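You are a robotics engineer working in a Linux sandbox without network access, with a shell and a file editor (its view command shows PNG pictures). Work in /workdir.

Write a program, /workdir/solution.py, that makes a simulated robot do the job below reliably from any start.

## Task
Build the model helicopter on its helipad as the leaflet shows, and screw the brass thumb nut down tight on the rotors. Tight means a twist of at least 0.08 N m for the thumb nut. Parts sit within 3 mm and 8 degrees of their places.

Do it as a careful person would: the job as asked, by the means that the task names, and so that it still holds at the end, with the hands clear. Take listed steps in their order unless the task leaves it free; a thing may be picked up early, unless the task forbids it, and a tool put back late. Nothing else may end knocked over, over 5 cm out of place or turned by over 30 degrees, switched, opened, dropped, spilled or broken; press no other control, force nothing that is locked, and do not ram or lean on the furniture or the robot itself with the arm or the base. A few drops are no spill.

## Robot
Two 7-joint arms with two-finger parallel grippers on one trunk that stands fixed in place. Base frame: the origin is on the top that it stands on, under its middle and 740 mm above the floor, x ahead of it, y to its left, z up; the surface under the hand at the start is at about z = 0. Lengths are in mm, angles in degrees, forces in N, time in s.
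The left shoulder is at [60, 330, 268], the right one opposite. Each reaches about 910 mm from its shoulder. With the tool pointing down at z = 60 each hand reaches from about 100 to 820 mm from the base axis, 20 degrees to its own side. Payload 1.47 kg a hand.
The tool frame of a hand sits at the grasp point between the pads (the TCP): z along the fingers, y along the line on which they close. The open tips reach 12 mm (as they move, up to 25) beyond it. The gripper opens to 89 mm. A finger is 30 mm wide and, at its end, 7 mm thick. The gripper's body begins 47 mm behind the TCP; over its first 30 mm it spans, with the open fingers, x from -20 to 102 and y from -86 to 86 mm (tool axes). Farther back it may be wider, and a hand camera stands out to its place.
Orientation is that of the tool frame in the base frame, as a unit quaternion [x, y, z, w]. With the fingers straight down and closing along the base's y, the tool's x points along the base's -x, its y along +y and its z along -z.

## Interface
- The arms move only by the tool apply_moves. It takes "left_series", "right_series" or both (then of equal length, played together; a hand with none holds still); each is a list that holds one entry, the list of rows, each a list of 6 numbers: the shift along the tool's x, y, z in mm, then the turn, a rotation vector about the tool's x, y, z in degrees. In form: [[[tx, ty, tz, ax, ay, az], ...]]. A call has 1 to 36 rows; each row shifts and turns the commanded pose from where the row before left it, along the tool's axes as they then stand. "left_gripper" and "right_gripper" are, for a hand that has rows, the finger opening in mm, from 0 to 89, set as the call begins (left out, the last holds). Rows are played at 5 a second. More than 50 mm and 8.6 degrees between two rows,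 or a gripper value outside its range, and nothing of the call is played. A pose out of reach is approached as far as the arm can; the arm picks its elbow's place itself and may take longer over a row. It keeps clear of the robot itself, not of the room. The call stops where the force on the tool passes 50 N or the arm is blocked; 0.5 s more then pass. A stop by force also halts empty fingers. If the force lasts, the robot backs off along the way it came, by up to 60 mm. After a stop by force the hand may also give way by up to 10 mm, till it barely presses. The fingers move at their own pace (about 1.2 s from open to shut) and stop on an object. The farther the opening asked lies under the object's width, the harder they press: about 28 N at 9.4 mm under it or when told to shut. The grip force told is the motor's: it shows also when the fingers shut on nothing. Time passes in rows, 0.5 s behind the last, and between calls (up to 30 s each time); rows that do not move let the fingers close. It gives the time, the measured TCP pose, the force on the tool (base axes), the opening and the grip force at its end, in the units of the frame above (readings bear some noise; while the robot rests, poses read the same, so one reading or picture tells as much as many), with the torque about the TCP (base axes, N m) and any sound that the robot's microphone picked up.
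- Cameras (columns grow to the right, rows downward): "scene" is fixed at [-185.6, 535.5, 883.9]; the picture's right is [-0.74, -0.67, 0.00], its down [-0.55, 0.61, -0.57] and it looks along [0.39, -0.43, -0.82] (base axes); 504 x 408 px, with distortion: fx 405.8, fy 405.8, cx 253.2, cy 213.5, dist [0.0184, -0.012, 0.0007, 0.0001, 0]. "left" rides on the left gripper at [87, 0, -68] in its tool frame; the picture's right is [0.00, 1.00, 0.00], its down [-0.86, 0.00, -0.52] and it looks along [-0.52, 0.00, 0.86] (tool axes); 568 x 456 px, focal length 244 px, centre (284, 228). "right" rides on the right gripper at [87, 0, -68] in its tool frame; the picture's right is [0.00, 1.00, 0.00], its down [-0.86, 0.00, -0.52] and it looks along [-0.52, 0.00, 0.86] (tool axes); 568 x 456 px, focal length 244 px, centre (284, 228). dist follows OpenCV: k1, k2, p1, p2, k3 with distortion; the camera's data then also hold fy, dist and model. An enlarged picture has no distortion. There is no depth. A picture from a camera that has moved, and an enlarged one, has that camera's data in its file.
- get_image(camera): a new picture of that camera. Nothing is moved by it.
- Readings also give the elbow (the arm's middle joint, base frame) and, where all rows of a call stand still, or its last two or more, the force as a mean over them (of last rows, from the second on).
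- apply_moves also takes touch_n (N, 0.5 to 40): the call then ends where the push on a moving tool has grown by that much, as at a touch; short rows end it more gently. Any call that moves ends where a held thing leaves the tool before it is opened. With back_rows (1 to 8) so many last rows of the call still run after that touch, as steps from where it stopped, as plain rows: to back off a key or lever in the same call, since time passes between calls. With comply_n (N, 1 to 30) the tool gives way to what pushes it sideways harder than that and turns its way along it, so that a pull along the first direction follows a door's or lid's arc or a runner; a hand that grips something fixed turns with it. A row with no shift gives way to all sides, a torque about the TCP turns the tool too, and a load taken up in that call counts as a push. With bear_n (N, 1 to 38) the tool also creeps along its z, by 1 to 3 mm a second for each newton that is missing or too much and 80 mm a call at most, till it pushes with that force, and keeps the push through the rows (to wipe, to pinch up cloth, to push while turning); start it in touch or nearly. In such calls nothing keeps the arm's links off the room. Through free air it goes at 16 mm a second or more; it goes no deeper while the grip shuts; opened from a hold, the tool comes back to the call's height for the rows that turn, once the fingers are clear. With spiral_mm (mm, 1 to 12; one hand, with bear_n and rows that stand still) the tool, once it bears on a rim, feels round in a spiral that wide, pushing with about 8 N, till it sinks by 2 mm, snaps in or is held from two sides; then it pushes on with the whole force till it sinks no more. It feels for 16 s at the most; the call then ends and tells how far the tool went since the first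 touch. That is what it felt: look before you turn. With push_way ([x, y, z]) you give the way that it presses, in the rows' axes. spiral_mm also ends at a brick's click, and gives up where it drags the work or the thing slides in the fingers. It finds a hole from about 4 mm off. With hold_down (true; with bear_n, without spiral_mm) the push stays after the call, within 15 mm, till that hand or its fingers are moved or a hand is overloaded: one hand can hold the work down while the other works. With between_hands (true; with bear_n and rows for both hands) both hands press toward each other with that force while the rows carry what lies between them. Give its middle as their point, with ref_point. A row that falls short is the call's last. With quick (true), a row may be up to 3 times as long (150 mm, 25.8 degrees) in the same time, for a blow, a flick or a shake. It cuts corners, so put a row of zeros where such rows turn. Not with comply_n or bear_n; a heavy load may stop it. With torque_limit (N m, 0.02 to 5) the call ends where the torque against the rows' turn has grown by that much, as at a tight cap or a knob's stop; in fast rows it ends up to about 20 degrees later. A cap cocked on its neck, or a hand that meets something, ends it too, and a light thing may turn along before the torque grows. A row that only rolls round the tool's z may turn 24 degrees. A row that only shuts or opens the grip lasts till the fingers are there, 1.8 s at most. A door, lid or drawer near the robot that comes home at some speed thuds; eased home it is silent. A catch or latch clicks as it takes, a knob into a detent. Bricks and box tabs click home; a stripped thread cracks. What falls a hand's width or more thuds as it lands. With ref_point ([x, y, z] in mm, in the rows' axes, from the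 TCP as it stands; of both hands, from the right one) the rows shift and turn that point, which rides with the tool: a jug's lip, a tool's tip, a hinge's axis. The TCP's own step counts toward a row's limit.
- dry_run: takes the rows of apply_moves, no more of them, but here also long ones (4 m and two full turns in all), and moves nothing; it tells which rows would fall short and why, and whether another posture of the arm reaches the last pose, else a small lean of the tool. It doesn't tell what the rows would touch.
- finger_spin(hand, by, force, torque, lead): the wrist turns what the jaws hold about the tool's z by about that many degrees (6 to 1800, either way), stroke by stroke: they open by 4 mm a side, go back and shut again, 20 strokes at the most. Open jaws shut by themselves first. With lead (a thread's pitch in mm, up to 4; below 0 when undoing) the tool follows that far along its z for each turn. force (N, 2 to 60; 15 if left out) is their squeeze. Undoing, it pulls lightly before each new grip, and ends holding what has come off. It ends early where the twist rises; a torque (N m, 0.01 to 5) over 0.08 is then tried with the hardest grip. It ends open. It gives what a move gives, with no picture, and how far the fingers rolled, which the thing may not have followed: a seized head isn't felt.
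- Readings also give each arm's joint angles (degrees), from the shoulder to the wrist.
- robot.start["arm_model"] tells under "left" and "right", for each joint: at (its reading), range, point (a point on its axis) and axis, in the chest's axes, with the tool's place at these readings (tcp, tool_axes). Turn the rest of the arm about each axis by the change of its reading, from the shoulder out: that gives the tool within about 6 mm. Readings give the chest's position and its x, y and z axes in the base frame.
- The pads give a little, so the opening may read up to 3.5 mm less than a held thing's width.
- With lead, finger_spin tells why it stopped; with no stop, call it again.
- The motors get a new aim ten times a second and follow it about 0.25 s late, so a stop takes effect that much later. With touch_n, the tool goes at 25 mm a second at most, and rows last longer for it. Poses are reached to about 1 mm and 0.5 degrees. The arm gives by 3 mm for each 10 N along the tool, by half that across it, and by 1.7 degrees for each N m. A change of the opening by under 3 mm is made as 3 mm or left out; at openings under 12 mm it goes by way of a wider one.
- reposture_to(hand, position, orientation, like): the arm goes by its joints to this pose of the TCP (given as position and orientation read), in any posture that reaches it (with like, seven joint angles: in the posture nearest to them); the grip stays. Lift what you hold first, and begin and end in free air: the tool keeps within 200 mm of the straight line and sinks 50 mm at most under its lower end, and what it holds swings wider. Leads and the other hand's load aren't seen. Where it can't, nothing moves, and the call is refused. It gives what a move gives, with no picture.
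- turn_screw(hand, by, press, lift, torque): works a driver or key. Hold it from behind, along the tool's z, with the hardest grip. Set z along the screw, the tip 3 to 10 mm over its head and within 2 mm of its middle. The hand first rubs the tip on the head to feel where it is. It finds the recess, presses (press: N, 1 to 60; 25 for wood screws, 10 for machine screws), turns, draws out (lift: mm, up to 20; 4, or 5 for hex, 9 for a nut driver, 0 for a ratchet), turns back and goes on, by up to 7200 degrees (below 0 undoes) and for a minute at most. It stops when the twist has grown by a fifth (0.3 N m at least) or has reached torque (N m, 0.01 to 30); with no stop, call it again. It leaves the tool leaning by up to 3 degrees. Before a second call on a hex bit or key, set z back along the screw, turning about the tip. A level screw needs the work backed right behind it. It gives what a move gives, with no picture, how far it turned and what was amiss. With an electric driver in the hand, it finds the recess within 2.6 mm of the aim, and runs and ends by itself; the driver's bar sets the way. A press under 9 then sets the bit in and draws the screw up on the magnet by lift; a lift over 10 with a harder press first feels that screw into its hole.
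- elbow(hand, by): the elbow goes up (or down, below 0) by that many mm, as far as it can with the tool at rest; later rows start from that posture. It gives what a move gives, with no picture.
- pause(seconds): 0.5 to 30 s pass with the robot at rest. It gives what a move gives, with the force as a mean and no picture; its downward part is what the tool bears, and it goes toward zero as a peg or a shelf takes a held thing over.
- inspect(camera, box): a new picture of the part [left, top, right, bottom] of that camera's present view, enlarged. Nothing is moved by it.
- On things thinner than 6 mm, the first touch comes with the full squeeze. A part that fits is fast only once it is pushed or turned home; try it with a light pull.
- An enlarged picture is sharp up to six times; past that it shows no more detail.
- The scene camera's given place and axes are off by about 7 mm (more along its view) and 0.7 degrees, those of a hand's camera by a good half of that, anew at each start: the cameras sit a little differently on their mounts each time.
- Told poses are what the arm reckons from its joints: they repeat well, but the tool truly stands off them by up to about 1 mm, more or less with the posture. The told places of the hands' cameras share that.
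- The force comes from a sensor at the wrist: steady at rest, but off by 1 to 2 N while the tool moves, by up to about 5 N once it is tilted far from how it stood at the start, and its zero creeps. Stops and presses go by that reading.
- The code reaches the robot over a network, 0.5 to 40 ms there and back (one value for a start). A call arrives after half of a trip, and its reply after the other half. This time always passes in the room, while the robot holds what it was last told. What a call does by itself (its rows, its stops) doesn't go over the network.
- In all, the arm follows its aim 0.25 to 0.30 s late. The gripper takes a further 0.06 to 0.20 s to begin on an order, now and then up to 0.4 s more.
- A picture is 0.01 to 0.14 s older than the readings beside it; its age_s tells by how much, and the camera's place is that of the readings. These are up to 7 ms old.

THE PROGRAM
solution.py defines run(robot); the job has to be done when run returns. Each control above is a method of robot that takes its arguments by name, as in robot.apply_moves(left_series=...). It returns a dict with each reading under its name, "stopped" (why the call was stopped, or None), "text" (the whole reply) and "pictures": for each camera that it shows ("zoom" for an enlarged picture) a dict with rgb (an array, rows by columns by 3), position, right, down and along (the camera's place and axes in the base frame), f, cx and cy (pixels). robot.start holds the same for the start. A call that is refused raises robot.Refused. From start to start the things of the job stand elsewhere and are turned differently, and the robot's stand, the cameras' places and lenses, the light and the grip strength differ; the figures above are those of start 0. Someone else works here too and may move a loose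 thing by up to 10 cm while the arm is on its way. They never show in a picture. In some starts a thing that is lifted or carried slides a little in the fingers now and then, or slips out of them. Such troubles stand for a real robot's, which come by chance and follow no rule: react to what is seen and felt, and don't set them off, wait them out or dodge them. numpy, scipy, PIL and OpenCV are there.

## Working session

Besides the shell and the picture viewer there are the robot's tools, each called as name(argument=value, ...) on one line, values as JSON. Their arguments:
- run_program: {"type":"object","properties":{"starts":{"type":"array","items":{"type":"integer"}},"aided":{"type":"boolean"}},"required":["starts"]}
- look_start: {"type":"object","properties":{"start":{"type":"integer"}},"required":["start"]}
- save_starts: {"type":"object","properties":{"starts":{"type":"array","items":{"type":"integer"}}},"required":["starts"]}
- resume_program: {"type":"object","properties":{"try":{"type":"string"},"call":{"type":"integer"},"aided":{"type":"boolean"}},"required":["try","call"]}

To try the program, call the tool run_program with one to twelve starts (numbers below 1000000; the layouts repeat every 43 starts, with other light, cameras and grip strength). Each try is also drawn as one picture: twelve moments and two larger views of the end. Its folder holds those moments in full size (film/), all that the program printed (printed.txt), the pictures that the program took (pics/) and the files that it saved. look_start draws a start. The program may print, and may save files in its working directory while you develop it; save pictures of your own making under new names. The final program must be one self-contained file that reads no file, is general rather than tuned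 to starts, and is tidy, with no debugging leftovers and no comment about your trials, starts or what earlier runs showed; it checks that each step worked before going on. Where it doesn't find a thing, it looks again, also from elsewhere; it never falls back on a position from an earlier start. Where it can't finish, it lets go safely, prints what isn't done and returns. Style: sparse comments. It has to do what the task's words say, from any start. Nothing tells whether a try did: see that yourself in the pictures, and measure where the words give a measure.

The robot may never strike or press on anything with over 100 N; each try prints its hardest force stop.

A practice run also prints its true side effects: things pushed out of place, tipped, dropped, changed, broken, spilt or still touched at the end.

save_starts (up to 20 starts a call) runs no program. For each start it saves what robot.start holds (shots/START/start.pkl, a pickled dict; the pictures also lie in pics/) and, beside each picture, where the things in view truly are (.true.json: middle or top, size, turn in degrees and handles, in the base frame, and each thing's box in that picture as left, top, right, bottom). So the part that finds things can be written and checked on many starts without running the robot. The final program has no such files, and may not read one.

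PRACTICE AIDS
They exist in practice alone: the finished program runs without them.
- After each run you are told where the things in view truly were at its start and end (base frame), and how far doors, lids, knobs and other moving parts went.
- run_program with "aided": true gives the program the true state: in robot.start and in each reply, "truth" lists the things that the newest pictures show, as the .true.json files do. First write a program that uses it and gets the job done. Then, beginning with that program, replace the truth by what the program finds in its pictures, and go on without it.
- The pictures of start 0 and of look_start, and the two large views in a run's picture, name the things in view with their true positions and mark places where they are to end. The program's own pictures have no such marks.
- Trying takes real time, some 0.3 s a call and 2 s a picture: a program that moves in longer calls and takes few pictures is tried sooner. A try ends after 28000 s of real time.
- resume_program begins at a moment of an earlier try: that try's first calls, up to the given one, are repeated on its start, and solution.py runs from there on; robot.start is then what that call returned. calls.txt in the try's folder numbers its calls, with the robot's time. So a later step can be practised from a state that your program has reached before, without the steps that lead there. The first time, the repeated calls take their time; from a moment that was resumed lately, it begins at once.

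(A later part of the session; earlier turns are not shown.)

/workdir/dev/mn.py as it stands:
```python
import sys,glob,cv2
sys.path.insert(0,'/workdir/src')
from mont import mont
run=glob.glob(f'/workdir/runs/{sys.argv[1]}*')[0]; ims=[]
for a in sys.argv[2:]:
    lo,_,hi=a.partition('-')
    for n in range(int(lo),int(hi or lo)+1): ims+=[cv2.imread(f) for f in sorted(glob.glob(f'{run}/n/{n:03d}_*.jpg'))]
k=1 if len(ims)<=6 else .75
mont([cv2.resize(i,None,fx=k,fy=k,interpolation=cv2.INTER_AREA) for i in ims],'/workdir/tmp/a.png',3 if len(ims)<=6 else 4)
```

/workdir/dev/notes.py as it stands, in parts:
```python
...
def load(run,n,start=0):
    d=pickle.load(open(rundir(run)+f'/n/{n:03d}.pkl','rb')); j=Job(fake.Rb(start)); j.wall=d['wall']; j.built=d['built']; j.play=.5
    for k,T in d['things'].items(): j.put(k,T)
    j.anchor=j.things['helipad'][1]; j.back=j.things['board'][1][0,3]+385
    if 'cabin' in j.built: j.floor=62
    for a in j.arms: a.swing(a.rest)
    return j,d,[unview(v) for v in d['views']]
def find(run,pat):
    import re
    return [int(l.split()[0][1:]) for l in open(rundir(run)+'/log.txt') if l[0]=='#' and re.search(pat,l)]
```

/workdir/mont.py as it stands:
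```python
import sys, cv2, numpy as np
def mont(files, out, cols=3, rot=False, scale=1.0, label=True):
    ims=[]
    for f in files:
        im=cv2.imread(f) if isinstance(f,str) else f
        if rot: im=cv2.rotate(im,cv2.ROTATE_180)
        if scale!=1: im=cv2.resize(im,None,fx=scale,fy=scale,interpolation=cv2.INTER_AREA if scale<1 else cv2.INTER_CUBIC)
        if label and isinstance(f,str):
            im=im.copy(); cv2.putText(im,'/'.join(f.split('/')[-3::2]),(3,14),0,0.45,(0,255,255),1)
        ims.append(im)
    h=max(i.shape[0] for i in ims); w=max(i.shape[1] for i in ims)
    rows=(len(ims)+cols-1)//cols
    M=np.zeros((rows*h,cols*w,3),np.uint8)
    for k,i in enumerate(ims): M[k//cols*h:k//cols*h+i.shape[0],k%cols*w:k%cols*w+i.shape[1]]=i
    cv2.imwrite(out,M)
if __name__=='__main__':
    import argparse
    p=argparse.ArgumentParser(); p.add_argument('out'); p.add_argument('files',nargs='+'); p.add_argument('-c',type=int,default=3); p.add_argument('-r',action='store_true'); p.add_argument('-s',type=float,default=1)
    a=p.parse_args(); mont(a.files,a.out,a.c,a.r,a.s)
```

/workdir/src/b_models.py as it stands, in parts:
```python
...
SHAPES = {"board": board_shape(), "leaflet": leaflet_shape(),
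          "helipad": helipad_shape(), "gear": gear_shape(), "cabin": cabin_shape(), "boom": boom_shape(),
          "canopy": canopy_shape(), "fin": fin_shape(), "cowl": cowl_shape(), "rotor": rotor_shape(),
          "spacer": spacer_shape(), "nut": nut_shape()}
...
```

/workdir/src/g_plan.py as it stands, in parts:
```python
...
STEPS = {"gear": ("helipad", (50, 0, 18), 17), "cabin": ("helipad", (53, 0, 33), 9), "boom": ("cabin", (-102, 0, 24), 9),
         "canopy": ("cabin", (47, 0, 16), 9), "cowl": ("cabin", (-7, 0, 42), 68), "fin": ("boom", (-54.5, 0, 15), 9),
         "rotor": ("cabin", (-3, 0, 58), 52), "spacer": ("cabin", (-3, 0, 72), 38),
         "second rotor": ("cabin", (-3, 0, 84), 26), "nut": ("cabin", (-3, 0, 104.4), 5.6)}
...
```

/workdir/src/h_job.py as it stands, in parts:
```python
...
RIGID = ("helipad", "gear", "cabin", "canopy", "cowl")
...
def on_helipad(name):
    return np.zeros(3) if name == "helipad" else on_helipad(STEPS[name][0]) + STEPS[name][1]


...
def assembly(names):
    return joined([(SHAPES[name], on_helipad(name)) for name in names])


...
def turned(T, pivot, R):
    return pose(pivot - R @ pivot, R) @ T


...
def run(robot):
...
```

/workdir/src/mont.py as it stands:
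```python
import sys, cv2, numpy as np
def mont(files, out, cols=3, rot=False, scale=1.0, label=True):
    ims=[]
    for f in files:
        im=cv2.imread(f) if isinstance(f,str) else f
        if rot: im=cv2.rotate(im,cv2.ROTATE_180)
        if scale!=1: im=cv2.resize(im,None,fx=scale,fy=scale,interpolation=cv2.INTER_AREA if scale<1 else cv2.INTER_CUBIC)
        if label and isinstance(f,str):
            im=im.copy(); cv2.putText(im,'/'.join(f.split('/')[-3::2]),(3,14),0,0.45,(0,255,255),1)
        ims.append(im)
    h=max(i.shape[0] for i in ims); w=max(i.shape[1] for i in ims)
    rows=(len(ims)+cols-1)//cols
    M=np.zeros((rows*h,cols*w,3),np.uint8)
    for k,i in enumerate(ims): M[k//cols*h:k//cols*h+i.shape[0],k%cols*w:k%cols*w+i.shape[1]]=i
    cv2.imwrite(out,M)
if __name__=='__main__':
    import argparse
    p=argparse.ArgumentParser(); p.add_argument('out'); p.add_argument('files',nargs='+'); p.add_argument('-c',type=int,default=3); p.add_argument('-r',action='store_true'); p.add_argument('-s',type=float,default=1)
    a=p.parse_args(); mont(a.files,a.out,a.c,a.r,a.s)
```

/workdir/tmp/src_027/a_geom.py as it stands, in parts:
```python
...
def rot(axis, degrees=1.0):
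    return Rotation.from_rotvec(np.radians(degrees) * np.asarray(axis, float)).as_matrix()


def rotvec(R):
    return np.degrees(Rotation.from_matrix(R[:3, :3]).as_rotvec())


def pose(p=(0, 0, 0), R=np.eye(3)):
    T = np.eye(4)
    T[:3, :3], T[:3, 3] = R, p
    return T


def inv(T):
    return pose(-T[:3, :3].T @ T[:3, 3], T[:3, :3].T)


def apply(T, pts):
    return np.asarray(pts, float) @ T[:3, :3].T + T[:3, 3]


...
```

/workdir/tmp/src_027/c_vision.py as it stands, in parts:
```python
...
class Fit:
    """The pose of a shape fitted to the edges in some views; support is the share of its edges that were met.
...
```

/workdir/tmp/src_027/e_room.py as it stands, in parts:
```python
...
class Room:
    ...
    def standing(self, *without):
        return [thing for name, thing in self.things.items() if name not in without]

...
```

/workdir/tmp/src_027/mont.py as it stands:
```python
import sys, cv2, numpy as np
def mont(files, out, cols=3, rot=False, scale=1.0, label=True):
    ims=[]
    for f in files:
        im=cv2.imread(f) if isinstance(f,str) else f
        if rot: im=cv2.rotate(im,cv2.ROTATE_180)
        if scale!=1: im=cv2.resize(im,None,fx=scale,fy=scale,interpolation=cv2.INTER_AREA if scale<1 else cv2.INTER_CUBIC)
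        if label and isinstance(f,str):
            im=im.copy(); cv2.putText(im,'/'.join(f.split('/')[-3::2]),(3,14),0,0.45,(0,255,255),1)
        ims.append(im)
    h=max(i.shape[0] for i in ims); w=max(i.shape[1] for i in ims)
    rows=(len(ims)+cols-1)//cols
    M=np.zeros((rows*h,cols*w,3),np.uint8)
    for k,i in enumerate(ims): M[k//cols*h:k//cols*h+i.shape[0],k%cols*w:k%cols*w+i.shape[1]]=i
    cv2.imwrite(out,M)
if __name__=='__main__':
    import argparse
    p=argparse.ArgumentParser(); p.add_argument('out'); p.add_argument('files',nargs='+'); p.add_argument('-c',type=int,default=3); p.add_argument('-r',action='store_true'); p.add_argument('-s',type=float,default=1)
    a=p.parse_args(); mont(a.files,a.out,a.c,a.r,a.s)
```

View /workdir/tmp/a.png

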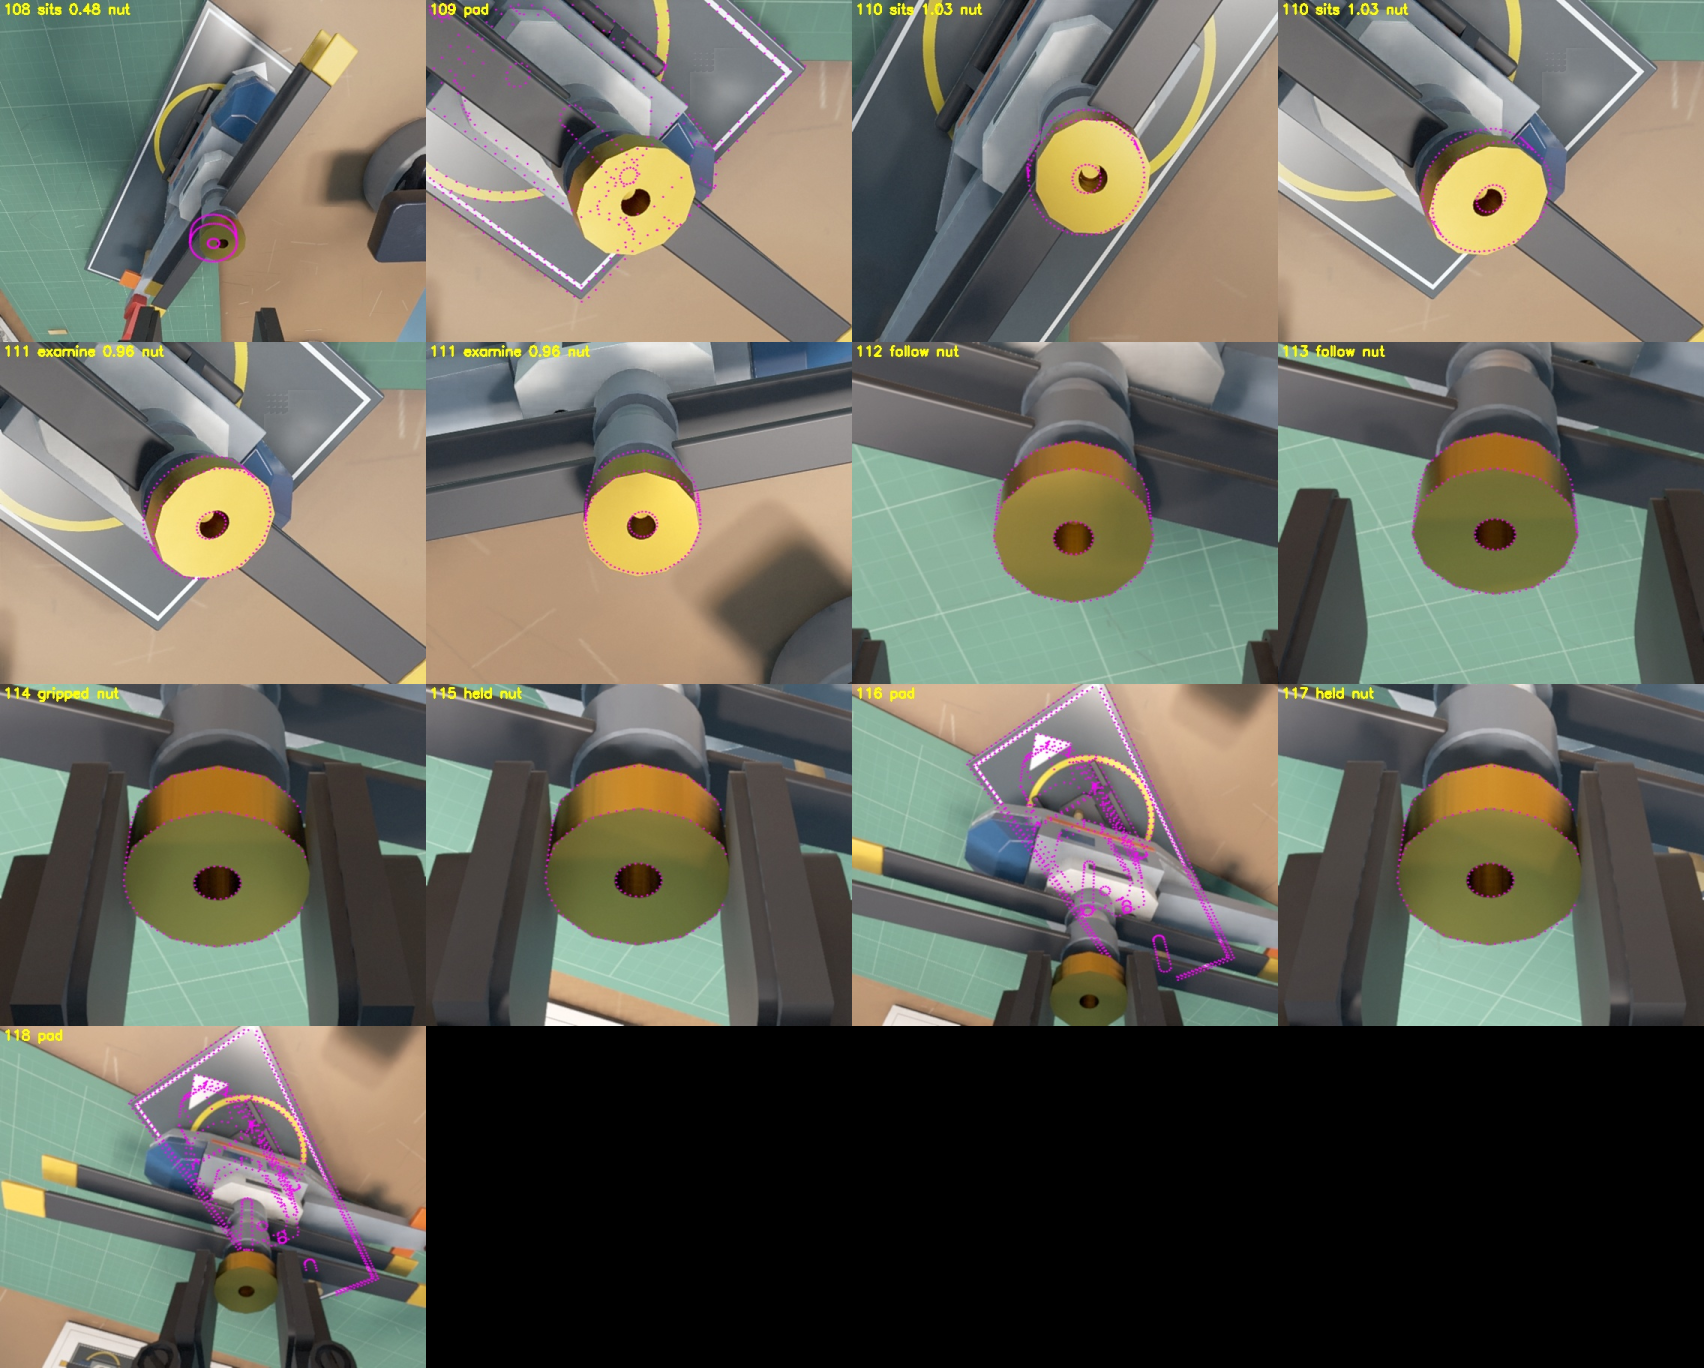

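```bash
cd /workdir && python - <<'E'
import sys; sys.path.insert(0,'/workdir/dev')
from notes import *
for n in (96,104,106,107,109):
    j,d,v=load('038_start22',n); P=d['pose']
    out=[]
    for name in ('helipad','gear','cabin'):
        f=Fit(SHAPES[name],P@pose(on_helipad(name)),v[-1:],(4,3,2,1.5,1,.8),(2,2,2,3,3,3),axes=P[:3,:3],others=j.standing('board',name),pivot=np.zeros(3))
        D=inv(P@pose(on_helipad(name)))@f.pose; out.append(f"{name} s{f.support:.2f} n{f.seen:.0f} {D[:3,3].round(1)} {rotvec(D).round(1)}")
    print(n,d['tag'],' | '.join(out), 'pad tilt',(P[2,:2]*57.3).round(1))
E
grep -n "" runs/038_start22/calls.txt | awk '$2>534 && $2<549' | cut -c1-110; awk '/checkpoint rotor/{f=1} f{print}' runs/038_start24/log.txt | head -32 | cut -c1-120; python dev/mn.py 038_start22 106 107; cp tmp/a.png tmp/b.png; python dev/mn.py 038_start24 77 79 82-86
```

```text
96 pad helipad s0.85 n527 [-0. -0.  0.] [ 0.2  0.  -0. ] | gear s0.81 n89 [ 0.6  0.2 -0.6] [0.5 2.8 0.6] | cabin s0.86 n203 [-0.4  0.3 -0.5] [ 0.1  0.5 -0.2] pad tilt [-0.  -0.1]
104 pad helipad s0.87 n664 [-0.2 -0.1  0. ] [ 0.1  0.4 -0.1] | gear s0.57 n92 [ 0.8 -0.4  0.1] [ 1.1 -1.9  0.9] | cabin s0.82 n249 [0.2 0.5 0.8] [ 0.2 -0.1 -0.1] pad tilt [0.3 0.1]
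106 pad helipad s0.88 n438 [-0.4 -0.1  0.5] [-0.   0.4 -0. ] | gear s0.67 n95 [ 0.1 -1.   0.8] [ 1.7 -2.1 -0.4] | cabin s0.80 n230 [-0.2  0.4  0.2] [ 0.3  0.  -0.1] pad tilt [0.3 0. ]
107 pad helipad s0.66 n692 [-0.5  0.8  0.3] [ 2.3  1.3 -0. ] | gear s0.68 n81 [-0.3 -1.1  0.4] [ 0.4 -0.4 -0.7] | cabin s0.84 n216 [0.3 0.2 0.5] [ 2.9  1.4 -0.1] pad tilt [0.2 0.3]
109 pad helipad s0.91 n226 [-0.5  0.4  1.5] [ 1.4  1.  -0.1] | gear s0.95 n27 [0.2 0.  0. ] [-0.1  0.5  0.2] | cabin s0.89 n131 [-1.3  0.4  1.6] [ 1.9  2.1 -0.4] pad tilt [-0.1  1.5]
451:451 534.7 s apply_moves
452:452 537.0 s reposture_to
453:453 539.1 s reposture_to
454:454 539.1 s dry_run
455:455 540.2 s pause
456:456 540.2 s inspect
457:457 540.3 s inspect
458:458 542.5 s apply_moves
459:459 543.5 s pause
460:460 543.6 s inspect
461:461 543.7 s inspect
462:462 544.6 s apply_moves
463:463 546.2 s apply_moves
464:464 547.1 s apply_moves
465:465 548.6 s apply_moves
checkpoint rotor 415.6 cpu 41
== spacer seat l c4/1 w16+16 lean 0>1 s0 d4.5 at [398.4 220.    8. ] 415.6
#80 follow spacer s0.80 c0.50 n173 d[-1.6  0.2  0. ] r[ 0.  0. -0.]
#81 follow spacer s0.82 c0.46 n169 d[-0.4  0.1  0. ] r[-0.  0.  1.]
grip spacer [-0.3  0.6  0.7] 15.5 16
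#82 gripped spacer s0.86 c0.46 n132 d[-0.4 -0.1  0.7] r[ 0.  -0.4  0. ]
#83 SLID 0.84 spacer s0.93 c0.43 n131 d[-1.5  0.   1.6] r[-0.1  0.2  0.2]
#84 pad  s0.74 c0.00 n734 d[-1.6  0.8 -0.7] r[ 0.1 -0.5  0.1]
#85 held spacer s0.91 c0.48 n132 d[-0.  0.  0.] r[-0.  0. -0.]
#86 pad  s0.77 c0.00 n1453 [0.77, 0.78] d[ 0.5  0.1 -0. ] r[-0.1  0.4 -0. ]
 try 0 [-0.8 -0.5  0. ] None
  lower 39.3 [ 0.1  0.1 -0.6] [ 0.3 -0.4] stopped in row 3
#87 held spacer s0.90 c0.44 n121 d[0.2 0.  0. ] r[-0.1  0.2 -0. ]
#88 pad  s0.78 c0.00 n2165 [0.77, 0.79, 0.78] d[ 0.1 -0.   0. ] r[0.1 0.1 0. ]
 try 1 [ 1. -0. -0.] None
  lower 39.5 [ 0.3  0.3 -0.2] [-1.9  0.2] stopped in row 4
 try 2 [ 1.  -0.1 -0. ] None
  lower 39.5 [-0.1  0.1 -0.5] [-1.8 -0.1] stopped in row 3
 try 3 [-0.  -0.4 -0. ] None
  lower 39.4 [-0.1  0.3  0. ] [-1.  -0.2] stopped in row 3
 try 4 [ 0.6  0.1 -0. ] None
  lower 39.5 [ 0.4 -0.2 -0.3] [-1.5 -0.2] stopped in row 3
 try 5 [-0.  -1.1  0. ] None
  lower 39.1 [ 0.   0.3 -0.5] [-0.4  0.8] stopped in row 4
 try 6 [ 0.6 -0.  -0. ] None
  lower 39.4 [ 0.   0.2 -0.3] [-1.3 -1. ] stopped in row 4
 try 7 [ 0.3 -1.   0. ] None
  lower 39.2 [ 0.3  0.2 -0.2] [-1.2  0.8] stopped in row 3
!! the spacer doesn't go on
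#89 examine 0.95 spacer s0.73 c0.56 n358 [0.66, 0.79] at [305. 175.  14.] tilt 0
== spacer seat r c9/1 w16+16 lean 0>1 s0 d4.5 at [305. 175.   8.] 495.6
#90 follow spacer s0.82 c0.44 n172 d[ 1.5 -0.3  0. ] r[ 0.  -0.   1.3]
```

View /workdir/tmp/b.png

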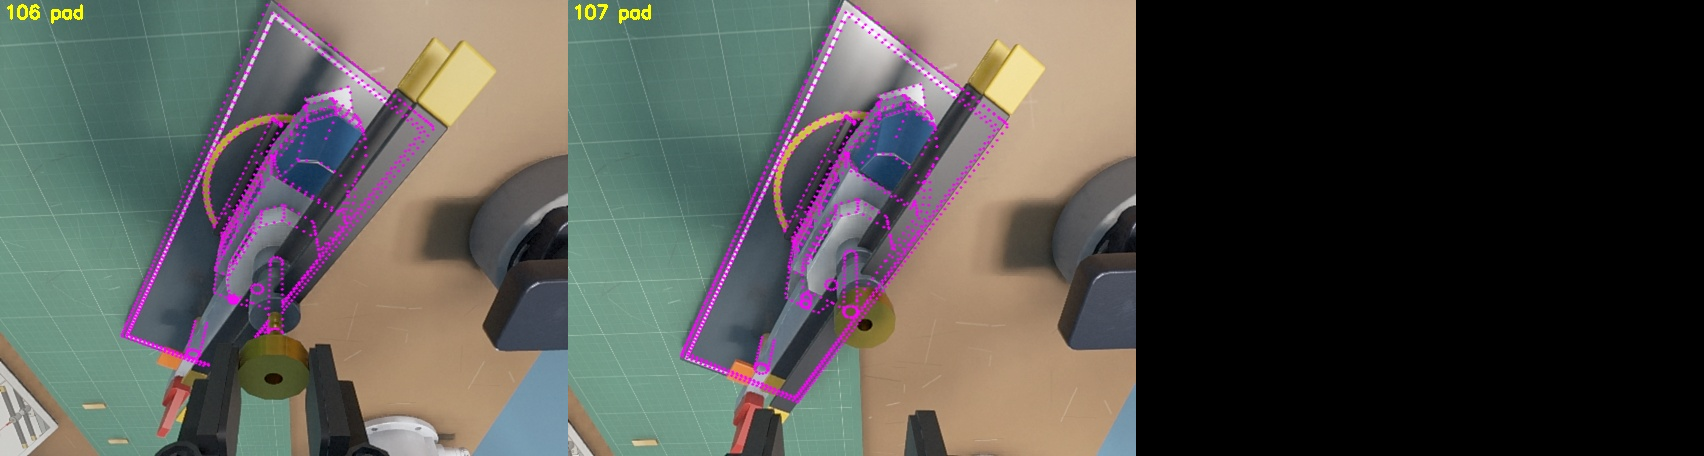

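View /workdir/tmp/a.png

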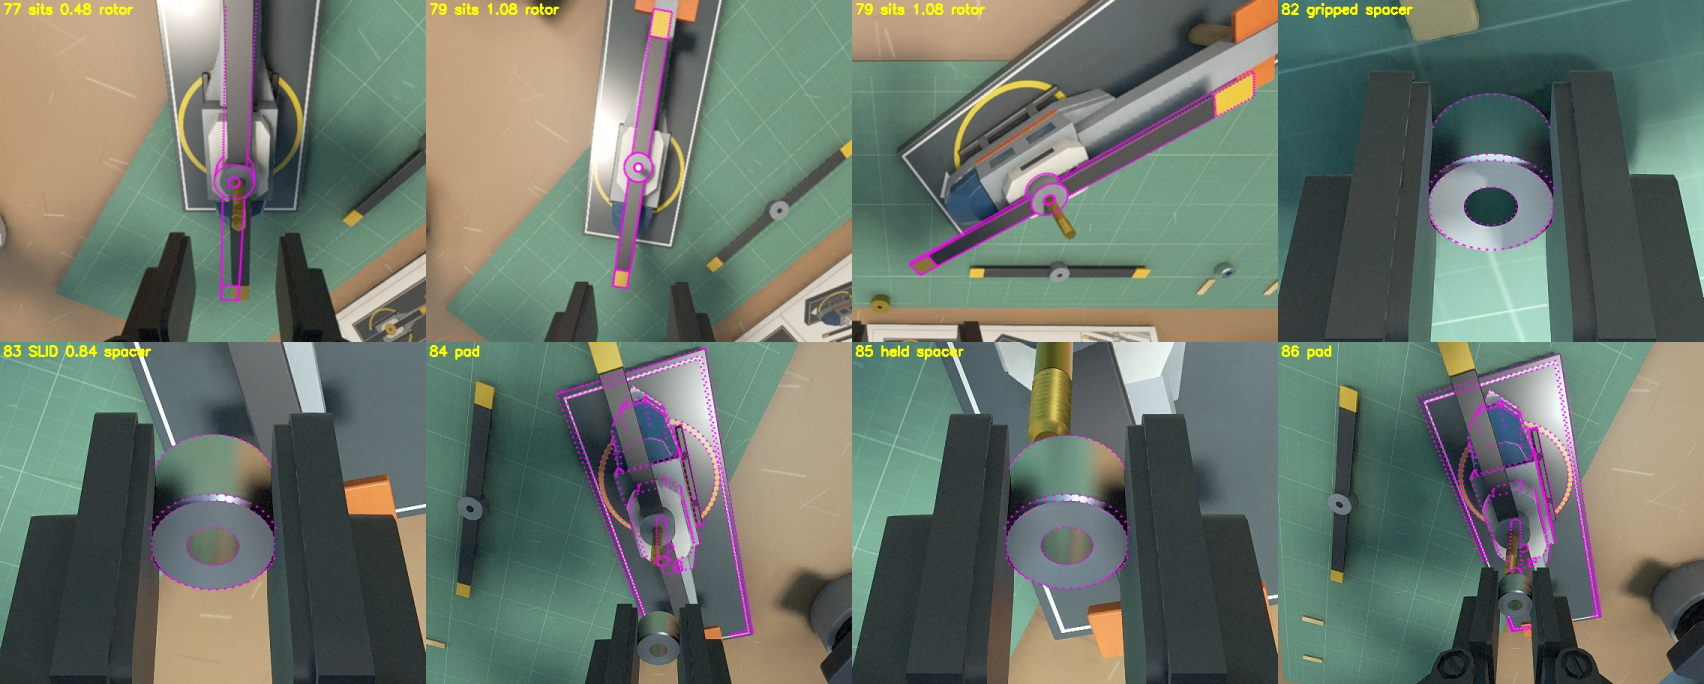

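```bash
cd /workdir && cat > tmp/tilt.py <<'E'
import sys; sys.path.insert(0,'/workdir/dev')
from notes import *
def go(run,ns=None):
  for n in ns or find(run,' pad '):
    j,d,v=load(run,n); P=d['pose']
    name=next((k for k in STEPS if k not in j.built),'nut')
    rigid=tuple(p for p in j.built if p in RIGID); shape=assembly(rigid); others=j.standing('board',*rigid); pivot=on_helipad(name)*(1,1,0)
    top=on_helipad(name)+Z*STEPS[name][2]
    t=time.time()
    a=Fit(shape,P,v,(2.5,1.5,1,.8),(5,5,.6,.25,.25,3),others=others,pivot=pivot)
    fits=[Fit(shape,turned(P,apply(P,pivot),rot(w,2)),v,(5,3,2,1.5,1,.8),(5,5,3,3,3,3),others=others,pivot=pivot) for w in (0*X,X,-X,Y,-Y)]
    b=max(fits,key=lambda f:f.support)
    print(run[-7:],n,name[:6],f"n{a.seen:.0f} {a.support:.2f} gain {b.support-a.support:.3f} top {np.round(apply(b.pose,top)-apply(a.pose,top),1)} tilt {np.round(rotvec(b.pose@inv(a.pose)),1)}",np.round([f.support for f in fits],2),'t%.1f'%(time.time()-t),flush=True)
if __name__=='__main__':
    for r in sys.argv[1:]: go(r)
E
(python tmp/tilt.py 038_start24 038_start21 038_start25 037_start16 > tmp/tilt1.txt &  python tmp/tilt.py 038_start22 038_start23 038_start26 037_start12 037_start18 > tmp/tilt2.txt; wait); cat tmp/tilt1.txt tmp/tilt2.txt | awk '{g=$7; b=int(g*100+100.5)-100; h[b]++} END{for(k=-3;k<40;k++) if(h[k]) printf "%d:%d ",k,h[k]; print ""}'; cat tmp/tilt1.txt tmp/tilt2.txt | awk '$7>0.025' | cut -c1-150 | head -70
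```

```text
-3:1 -2:2 -1:2 0:260 1:72 2:14 3:4 4:5 5:4 6:2 7:4 8:2 9:1 10:3 11:1 12:4 13:6 14:3 15:2 16:1 17:2 18:1 
start24 23 boom n274 0.76 gain 0.165 top [1.1 0.8 0.2] tilt [-0.5  1.2  0. ] [0.93 0.65 0.93 0.93 0.49] t0.8
start24 25 boom n215 0.76 gain 0.123 top [1.5 0.6 0.6] tilt [-0.1  1.6 -0.1] [0.75 0.68 0.7  0.88 0.68] t0.8
start24 27 boom n216 0.76 gain 0.129 top [1.5 0.9 0.3] tilt [-0.5  1.4 -0. ] [0.76 0.69 0.71 0.89 0.64] t0.8
start24 38 canopy n450 0.79 gain 0.054 top [ 0.8  0.4 -0.1] tilt [-0.4  0.9  0. ] [0.84 0.84 0.85 0.84 0.84] t0.7
start24 44 cowl n518 0.69 gain 0.131 top [ 3.4  1.7 -0.1] tilt [-0.7  1.5 -0.1] [0.82 0.82 0.82 0.82 0.71] t0.7
start24 46 cowl n443 0.72 gain 0.117 top [3.5 1.8 0. ] tilt [-0.7  1.5 -0. ] [0.83 0.83 0.84 0.84 0.71] t0.7
start24 48 cowl n454 0.79 gain 0.050 top [1.1 0.5 0. ] tilt [-0.3  0.5 -0.1] [0.84 0.84 0.84 0.84 0.84] t0.7
start24 49 cowl n529 0.68 gain 0.142 top [ 3.3  1.8 -0.2] tilt [-0.8  1.4 -0.2] [0.82 0.66 0.82 0.82 0.67] t0.7
start24 55 fin n222 0.90 gain 0.038 top [1.4 0.2 0.3] tilt [-0.3  1.   0.1] [0.94 0.94 0.94 0.94 0.94] t0.6
start24 71 rotor n434 0.74 gain 0.134 top [ 3.4  1.2 -0.1] tilt [-0.5  1.5 -0. ] [0.87 0.8  0.87 0.87 0.8 ] t0.7
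start24 76 rotor n538 0.67 gain 0.176 top [ 4.2  2.2 -0.2] tilt [-0.9  1.8 -0. ] [0.84 0.65 0.84 0.84 0.64] t0.8
start24 84 spacer n745 0.77 gain 0.099 top [2.4 0.8 0.6] tilt [-0.4  1.1 -0.1] [0.87 0.78 0.87 0.87 0.75] t0.8
start24 86 spacer n705 0.80 gain 0.067 top [1.8 0.9 0.5] tilt [-0.4  0.8 -0.1] [0.86 0.75 0.86 0.86 0.75] t0.9
start24 88 spacer n715 0.79 gain 0.070 top [1.7 1.  0.5] tilt [-0.5  0.7 -0.1] [0.86 0.78 0.86 0.85 0.75] t0.7
start24 94 spacer n762 0.68 gain 0.119 top [ 3.9  0.6 -0.6] tilt [-0.3  1.7 -0. ] [0.8  0.72 0.8  0.8  0.67] t0.8
start24 96 spacer n689 0.72 gain 0.060 top [ 2.4 -0.4 -0.9] tilt [ 0.2  1.1 -0. ] [0.78 0.7  0.78 0.78 0.65] t0.7
start24 98 spacer n695 0.74 gain 0.056 top [ 1.8 -0.1 -0.3] tilt [ 0.1  0.9 -0.1] [0.79 0.71 0.79 0.79 0.66] t0.9
start24 108 spacer n554 0.72 gain 0.125 top [3.3 1.8 0.5] tilt [-0.6  1.6 -0. ] [0.84 0.73 0.84 0.85 0.64] t0.8
start24 110 spacer n546 0.67 gain 0.127 top [ 3.1  2.  -0.1] tilt [-0.8  1.4 -0.2] [0.8  0.68 0.8  0.8  0.64] t1.0
start24 112 spacer n552 0.67 gain 0.150 top [ 3.   1.9 -0.1] tilt [-0.8  1.4 -0.2] [0.81 0.69 0.82 0.82 0.65] t1.0
start24 118 spacer n646 0.69 gain 0.136 top [4.4 2.7 0.3] tilt [-1.1  1.8 -0.1] [0.7  0.7  0.82 0.82 0.7 ] t0.9
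start24 120 spacer n606 0.72 gain 0.100 top [2.9 1.9 0.3] tilt [-0.8  1.2 -0.1] [0.82 0.71 0.82 0.82 0.71] t0.8
start24 122 spacer n593 0.71 gain 0.099 top [4.1 2.8 0.4] tilt [-1.2  1.7 -0.1] [0.71 0.71 0.8  0.81 0.7 ] t0.9
start24 128 spacer n811 0.70 gain 0.077 top [ 3.2  1.7 -1.1] tilt [-0.7  1.5 -0.1] [0.78 0.69 0.77 0.77 0.68] t1.1
start24 130 spacer n683 0.68 gain 0.086 top [ 3.3  1.5 -0.3] tilt [-0.6  1.5 -0.1] [0.76 0.66 0.77 0.77 0.67] t1.1
start24 132 spacer n687 0.69 gain 0.079 top [ 2.8  1.3 -0.1] tilt [-0.6  1.3 -0.1] [0.75 0.66 0.75 0.77 0.76] t0.9
start24 138 spacer n695 0.64 gain 0.163 top [ 3.7  2.  -0.6] tilt [-0.7  1.6 -0.1] [0.8  0.66 0.8  0.81 0.66] t0.9
start24 140 spacer n631 0.63 gain 0.169 top [3.5 2.4 0.1] tilt [-0.9  1.5 -0.1] [0.8  0.64 0.8  0.8  0.64] t0.9
start24 142 spacer n627 0.64 gain 0.152 top [3.3 2.3 0.2] tilt [-0.8  1.5 -0.2] [0.79 0.63 0.79 0.79 0.63] t0.9
start24 150 spacer n816 0.69 gain 0.112 top [ 3.   1.  -1.1] tilt [-0.5  1.3 -0. ] [0.8  0.81 0.8  0.8  0.78] t0.9
start24 152 spacer n642 0.66 gain 0.137 top [ 3.1  1.1 -0.3] tilt [-0.5  1.4  0. ] [0.79 0.63 0.79 0.79 0.67] t0.9
start24 154 spacer n639 0.68 gain 0.115 top [ 2.6  0.8 -0.3] tilt [-0.4  1.2 -0. ] [0.79 0.79 0.79 0.79 0.67] t0.8
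start24 155 spacer n712 0.69 gain 0.128 top [ 2.6  0.8 -1. ] tilt [-0.4  1.1 -0.1] [0.82 0.82 0.82 0.82 0.64] t0.9
start25 123 fin n84 0.93 gain 0.040 top [-0.5  4.1  2.9] tilt [-3.3 -0.8  0.5] [0.96 0.96 0.96 0.96 0.97] t0.8
start16 128 fin n98 0.90 gain 0.053 top [ 4.5 -6.5  0.8] tilt [4.7 3.1 1.7] [0.95 0.95 0.95 0.95 0.95] t0.7
start22 107 nut n713 0.59 gain 0.071 top [-5.2  0.3 -1. ] tilt [-0.1 -2.5 -0. ] [0.66 0.58 0.66 0.57 0.66] t1.1
start22 109 nut n273 0.79 gain 0.031 top [-0.5 -0.3  0.7] tilt [ 0.2 -0.4 -0.1] [0.82 0.53 0.83 0.53 0.82] t0.9
start22 116 nut n690 0.42 gain 0.030 top [ 2.8 -0.3 -0.1] tilt [ 0.1  1.3 -0. ] [0.42 0.43 0.42 0.45 0.42] t1.1
start26 65 fin n263 0.78 gain 0.065 top [-1.3 -0.7 -1.7] tilt [ 1.2 -0.9 -0.1] [0.85 0.84 0.85 0.85 0.84] t0.7
start26 68 fin n232 0.75 gain 0.038 top [-1.  -1.2 -1. ] tilt [ 1.6 -0.8 -0.2] [0.79 0.79 0.77 0.78 0.78] t0.6
start26 70 fin n325 0.75 gain 0.053 top [-0.5 -0.8 -2. ] tilt [ 1.2 -0.2 -0.1] [0.8 0.8 0.8 0.8 0.8] t0.7
start26 92 spacer n685 0.67 gain 0.035 top [-0.7 -1.  -0.6] tilt [ 0.5 -0.3 -0. ] [0.7  0.7  0.7  0.63 0.7 ] t0.9
start26 127 nut n422 0.75 gain 0.041 top [ 0.  -1.  -0.4] tilt [ 0.7  0.  -0.1] [0.79 0.8  0.79 0.8  0.79] t0.9
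start26 128 nut n575 0.77 gain 0.028 top [-0.  -0.8 -0.4] tilt [ 0.5 -0.1  0.1] [0.8 0.8 0.8 0.8 0.8] t1.0
```

```bash
cd /workdir && for s in 21 25; do grep -B4 -A6 "^!!" runs/038_start$s/log.txt | cut -c1-130; echo; done; grep -B6 -A3 "^!!" runs/038_start26/log.txt | cut -c1-130;  grep -B4 -A3 "^!!" runs/038_start23/log.txt | cut -c1-130
```

```text
checkpoint cabin 169.6 cpu 21
#19 examine 1.15 boom s0.91 c0.80 n785 [0.91, 0.9] at [426.2 346.9  22. ] tilt 6
== boom seat l c22/15 w22+16 lean 6>0 s0 d3.0 at [425.  346.8  10. ] 177.2
#20 follow boom s0.13 c0.01 n332 d[-0.2 -0.1 -0. ] r[ 0.  -0.   2.2]
!! the boom isn't where it was
#21 examine 1.19 boom s0.90 c0.80 n754 [0.87, 0.92] at [378.5 297.7  20. ] tilt 0
== boom seat l c9/2 w22+16 lean 0>0 s0 d6.0 at [378.5 297.7   8. ] 193.4
#22 follow boom s0.93 c0.90 n330 d[-0.1  0.  -0. ] r[ 0.  0. -0.]
#23 follow boom s0.92 c0.88 n274 d[-0.  -0.3 -0. ] r[0. 0. 0.]
grip boom [ 0.4  0.2 -0.1] 22.0 22
#24 gripped boom s0.98 c0.93 n77 d[-0.9 -0.1 -0.3] r[ 0.5 -0.7  0. ]

#19 examine 1.19 boom s0.94 c0.84 n766 [0.96, 0.92] at [413.2 299.4  22.7] tilt 3
== boom seat l c17/3 w22+16 lean 3>1 s0 d6.0 at [413.2 300.1  10.7] 169.2
#20 follow boom s0.95 c0.90 n307 d[-0.  -0.3 -0. ] r[ 0. -0. -0.]
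#21 follow boom s0.06 c0.00 n291 d[ 2.3  2.  -0. ] r[ 0. -0.  0.]
!! the boom isn't where it was
#22 examine 1.16 boom s0.86 c0.82 n584 [0.82, 0.94] at [376.7 360.2  20. ] tilt 0
== boom seat l c27/13 w22+16 lean 0>1 s0 d3.0 at [376.7 360.2   8. ] 191.1
#23 follow boom s0.95 c0.88 n308 d[-0.  -0.9  0. ] r[-0.  0. -0.]
#24 follow boom s0.91 c0.83 n289 d[-0.4 -0.1  0. ] r[-0.  0.  0.]
grip boom [-0.   0.3 -0. ] 22.1 22
#25 gripped boom s0.92 c0.74 n113 d[ 0.1  0.4 -0.1] r[-0.1 -0.2 -0.1]

checkpoint cowl 377.9 cpu 62
== fin ASIDE l c144/108 w30+16 lean 20>17 s8 d-0.0 at [ 150.4 -309.4    8. ] 377.9
#53 follow fin s0.88 c0.62 n189 d[-0.5  1.  -0. ] r[-0.   0.  -0.1]
#54 follow fin s0.87 c0.60 n192 d[-0.   0.2 -0. ] r[-0.   0.  -0.4]
grip fin [-0.4 -0.6 -0. ] 25.2 29.7
#55 gripped fin s0.67 c0.42 n148 d[ 3.5 -1.  -0.3] r[5.2 0.8 4.6]
!! the fin didn't come up with the hand
#56 examine 1.17 fin s0.92 c0.67 n395 [0.92, 0.92] at [ 152.8 -317.    24.5] tilt 0
== fin ASIDE l c139/108 w30+16 lean 20>17 s8 d-0.0 at [ 152.8 -317.     8. ] 426.3
#57 follow fin s0.86 c0.58 n189 d[-0.  -0.2 -0. ] r[-0.   0.   0.1]
#19 follow boom s0.88 c0.90 n308 d[ 0.2 -1.6  0. ] r[-0.   0.   0.1]
#20 follow boom s0.83 c0.90 n289 d[-1.  -0.3  0. ] r[-0.  0. -0.]
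grip boom [ 0.1  0.8 -0.6] 22.0 22
#21 gripped boom s0.90 c0.84 n112 d[-1.6  0.3  0.2] r[-0.3 -0.8  0.2]
!! the left arm was stopped: stopped (left hand): the held thing left the tool; the commanded pose is now the measured one
#22 examine 1.20 boom s0.91 c0.80 n578 [0.92, 0.9] at [421.  284.6  20. ] tilt 0
== boom seat r c36/19 w22+16 lean 10>12 s-0 d3.8 at [421.  284.6   8. ] 185.6
#23 follow boom s0.86 c0.92 n341 d[-0.5  0.3  0. ] r[-0. -0.  0.]
--
#33 follow canopy s0.80 c0.78 n278 d[-1.3  0.7  0. ] r[-0.  -0.  -0.5]
#34 follow canopy s0.81 c0.75 n277 d[-0.2  0.2  0. ] r[ 0. -0. -0.]
grip canopy [ 0.1 -0.7  0.1] 42.0 41.5
#35 gripped canopy s0.70 c0.77 n263 d[-0.5  1.4  0.2] r[-9.5  0.4 -1.1]
!! the left arm was stopped: stopped (left hand): the held thing left the tool; the commanded pose is now the measured one
#36 examine 1.06 canopy s0.78 c0.74 n506 [0.66, 0.92] at [ 231.7 -280.9   20.5] tilt 0
== canopy seat l c16/1 w42+16 lean 0>3 s0 d4.5 at [ 231.7 -280.9    8. ] 277.4
#37 follow canopy s0.85 c0.79 n261 d[-0.6  0.8  0. ] r[-0.  -0.  -0.5]
--
#99 follow nut s0.90 c0.72 n111 d[-1.2  0.1  0. ] r[ 0.   0.  -0.1]
#100 follow nut s0.85 c0.65 n109 d[-0.5  0.1  0. ] r[ 0.   0.  -5.1]
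grip nut [-0.5 -0.1 -0.4] 25.3 25.5
#101 gripped nut s0.88 c0.75 n86 d[0.3 0.6 0.3] r[ 0.  -0.6  0. ]
!! the nut didn't come up with the hand
#102 examine 1.11 nut s0.88 c0.61 n225 [0.86, 0.89] at [442.7 -49.5  14.5] tilt 0
== nut seat r c6/1 w26+16 lean 0>3 s0 d4.5 at [442.7 -49.5   8. ] 571.8
#103 follow nut s0.87 c0.88 n111 d[-0.2  0.6  0. ] r[-0.  -0.  -0.2]
```

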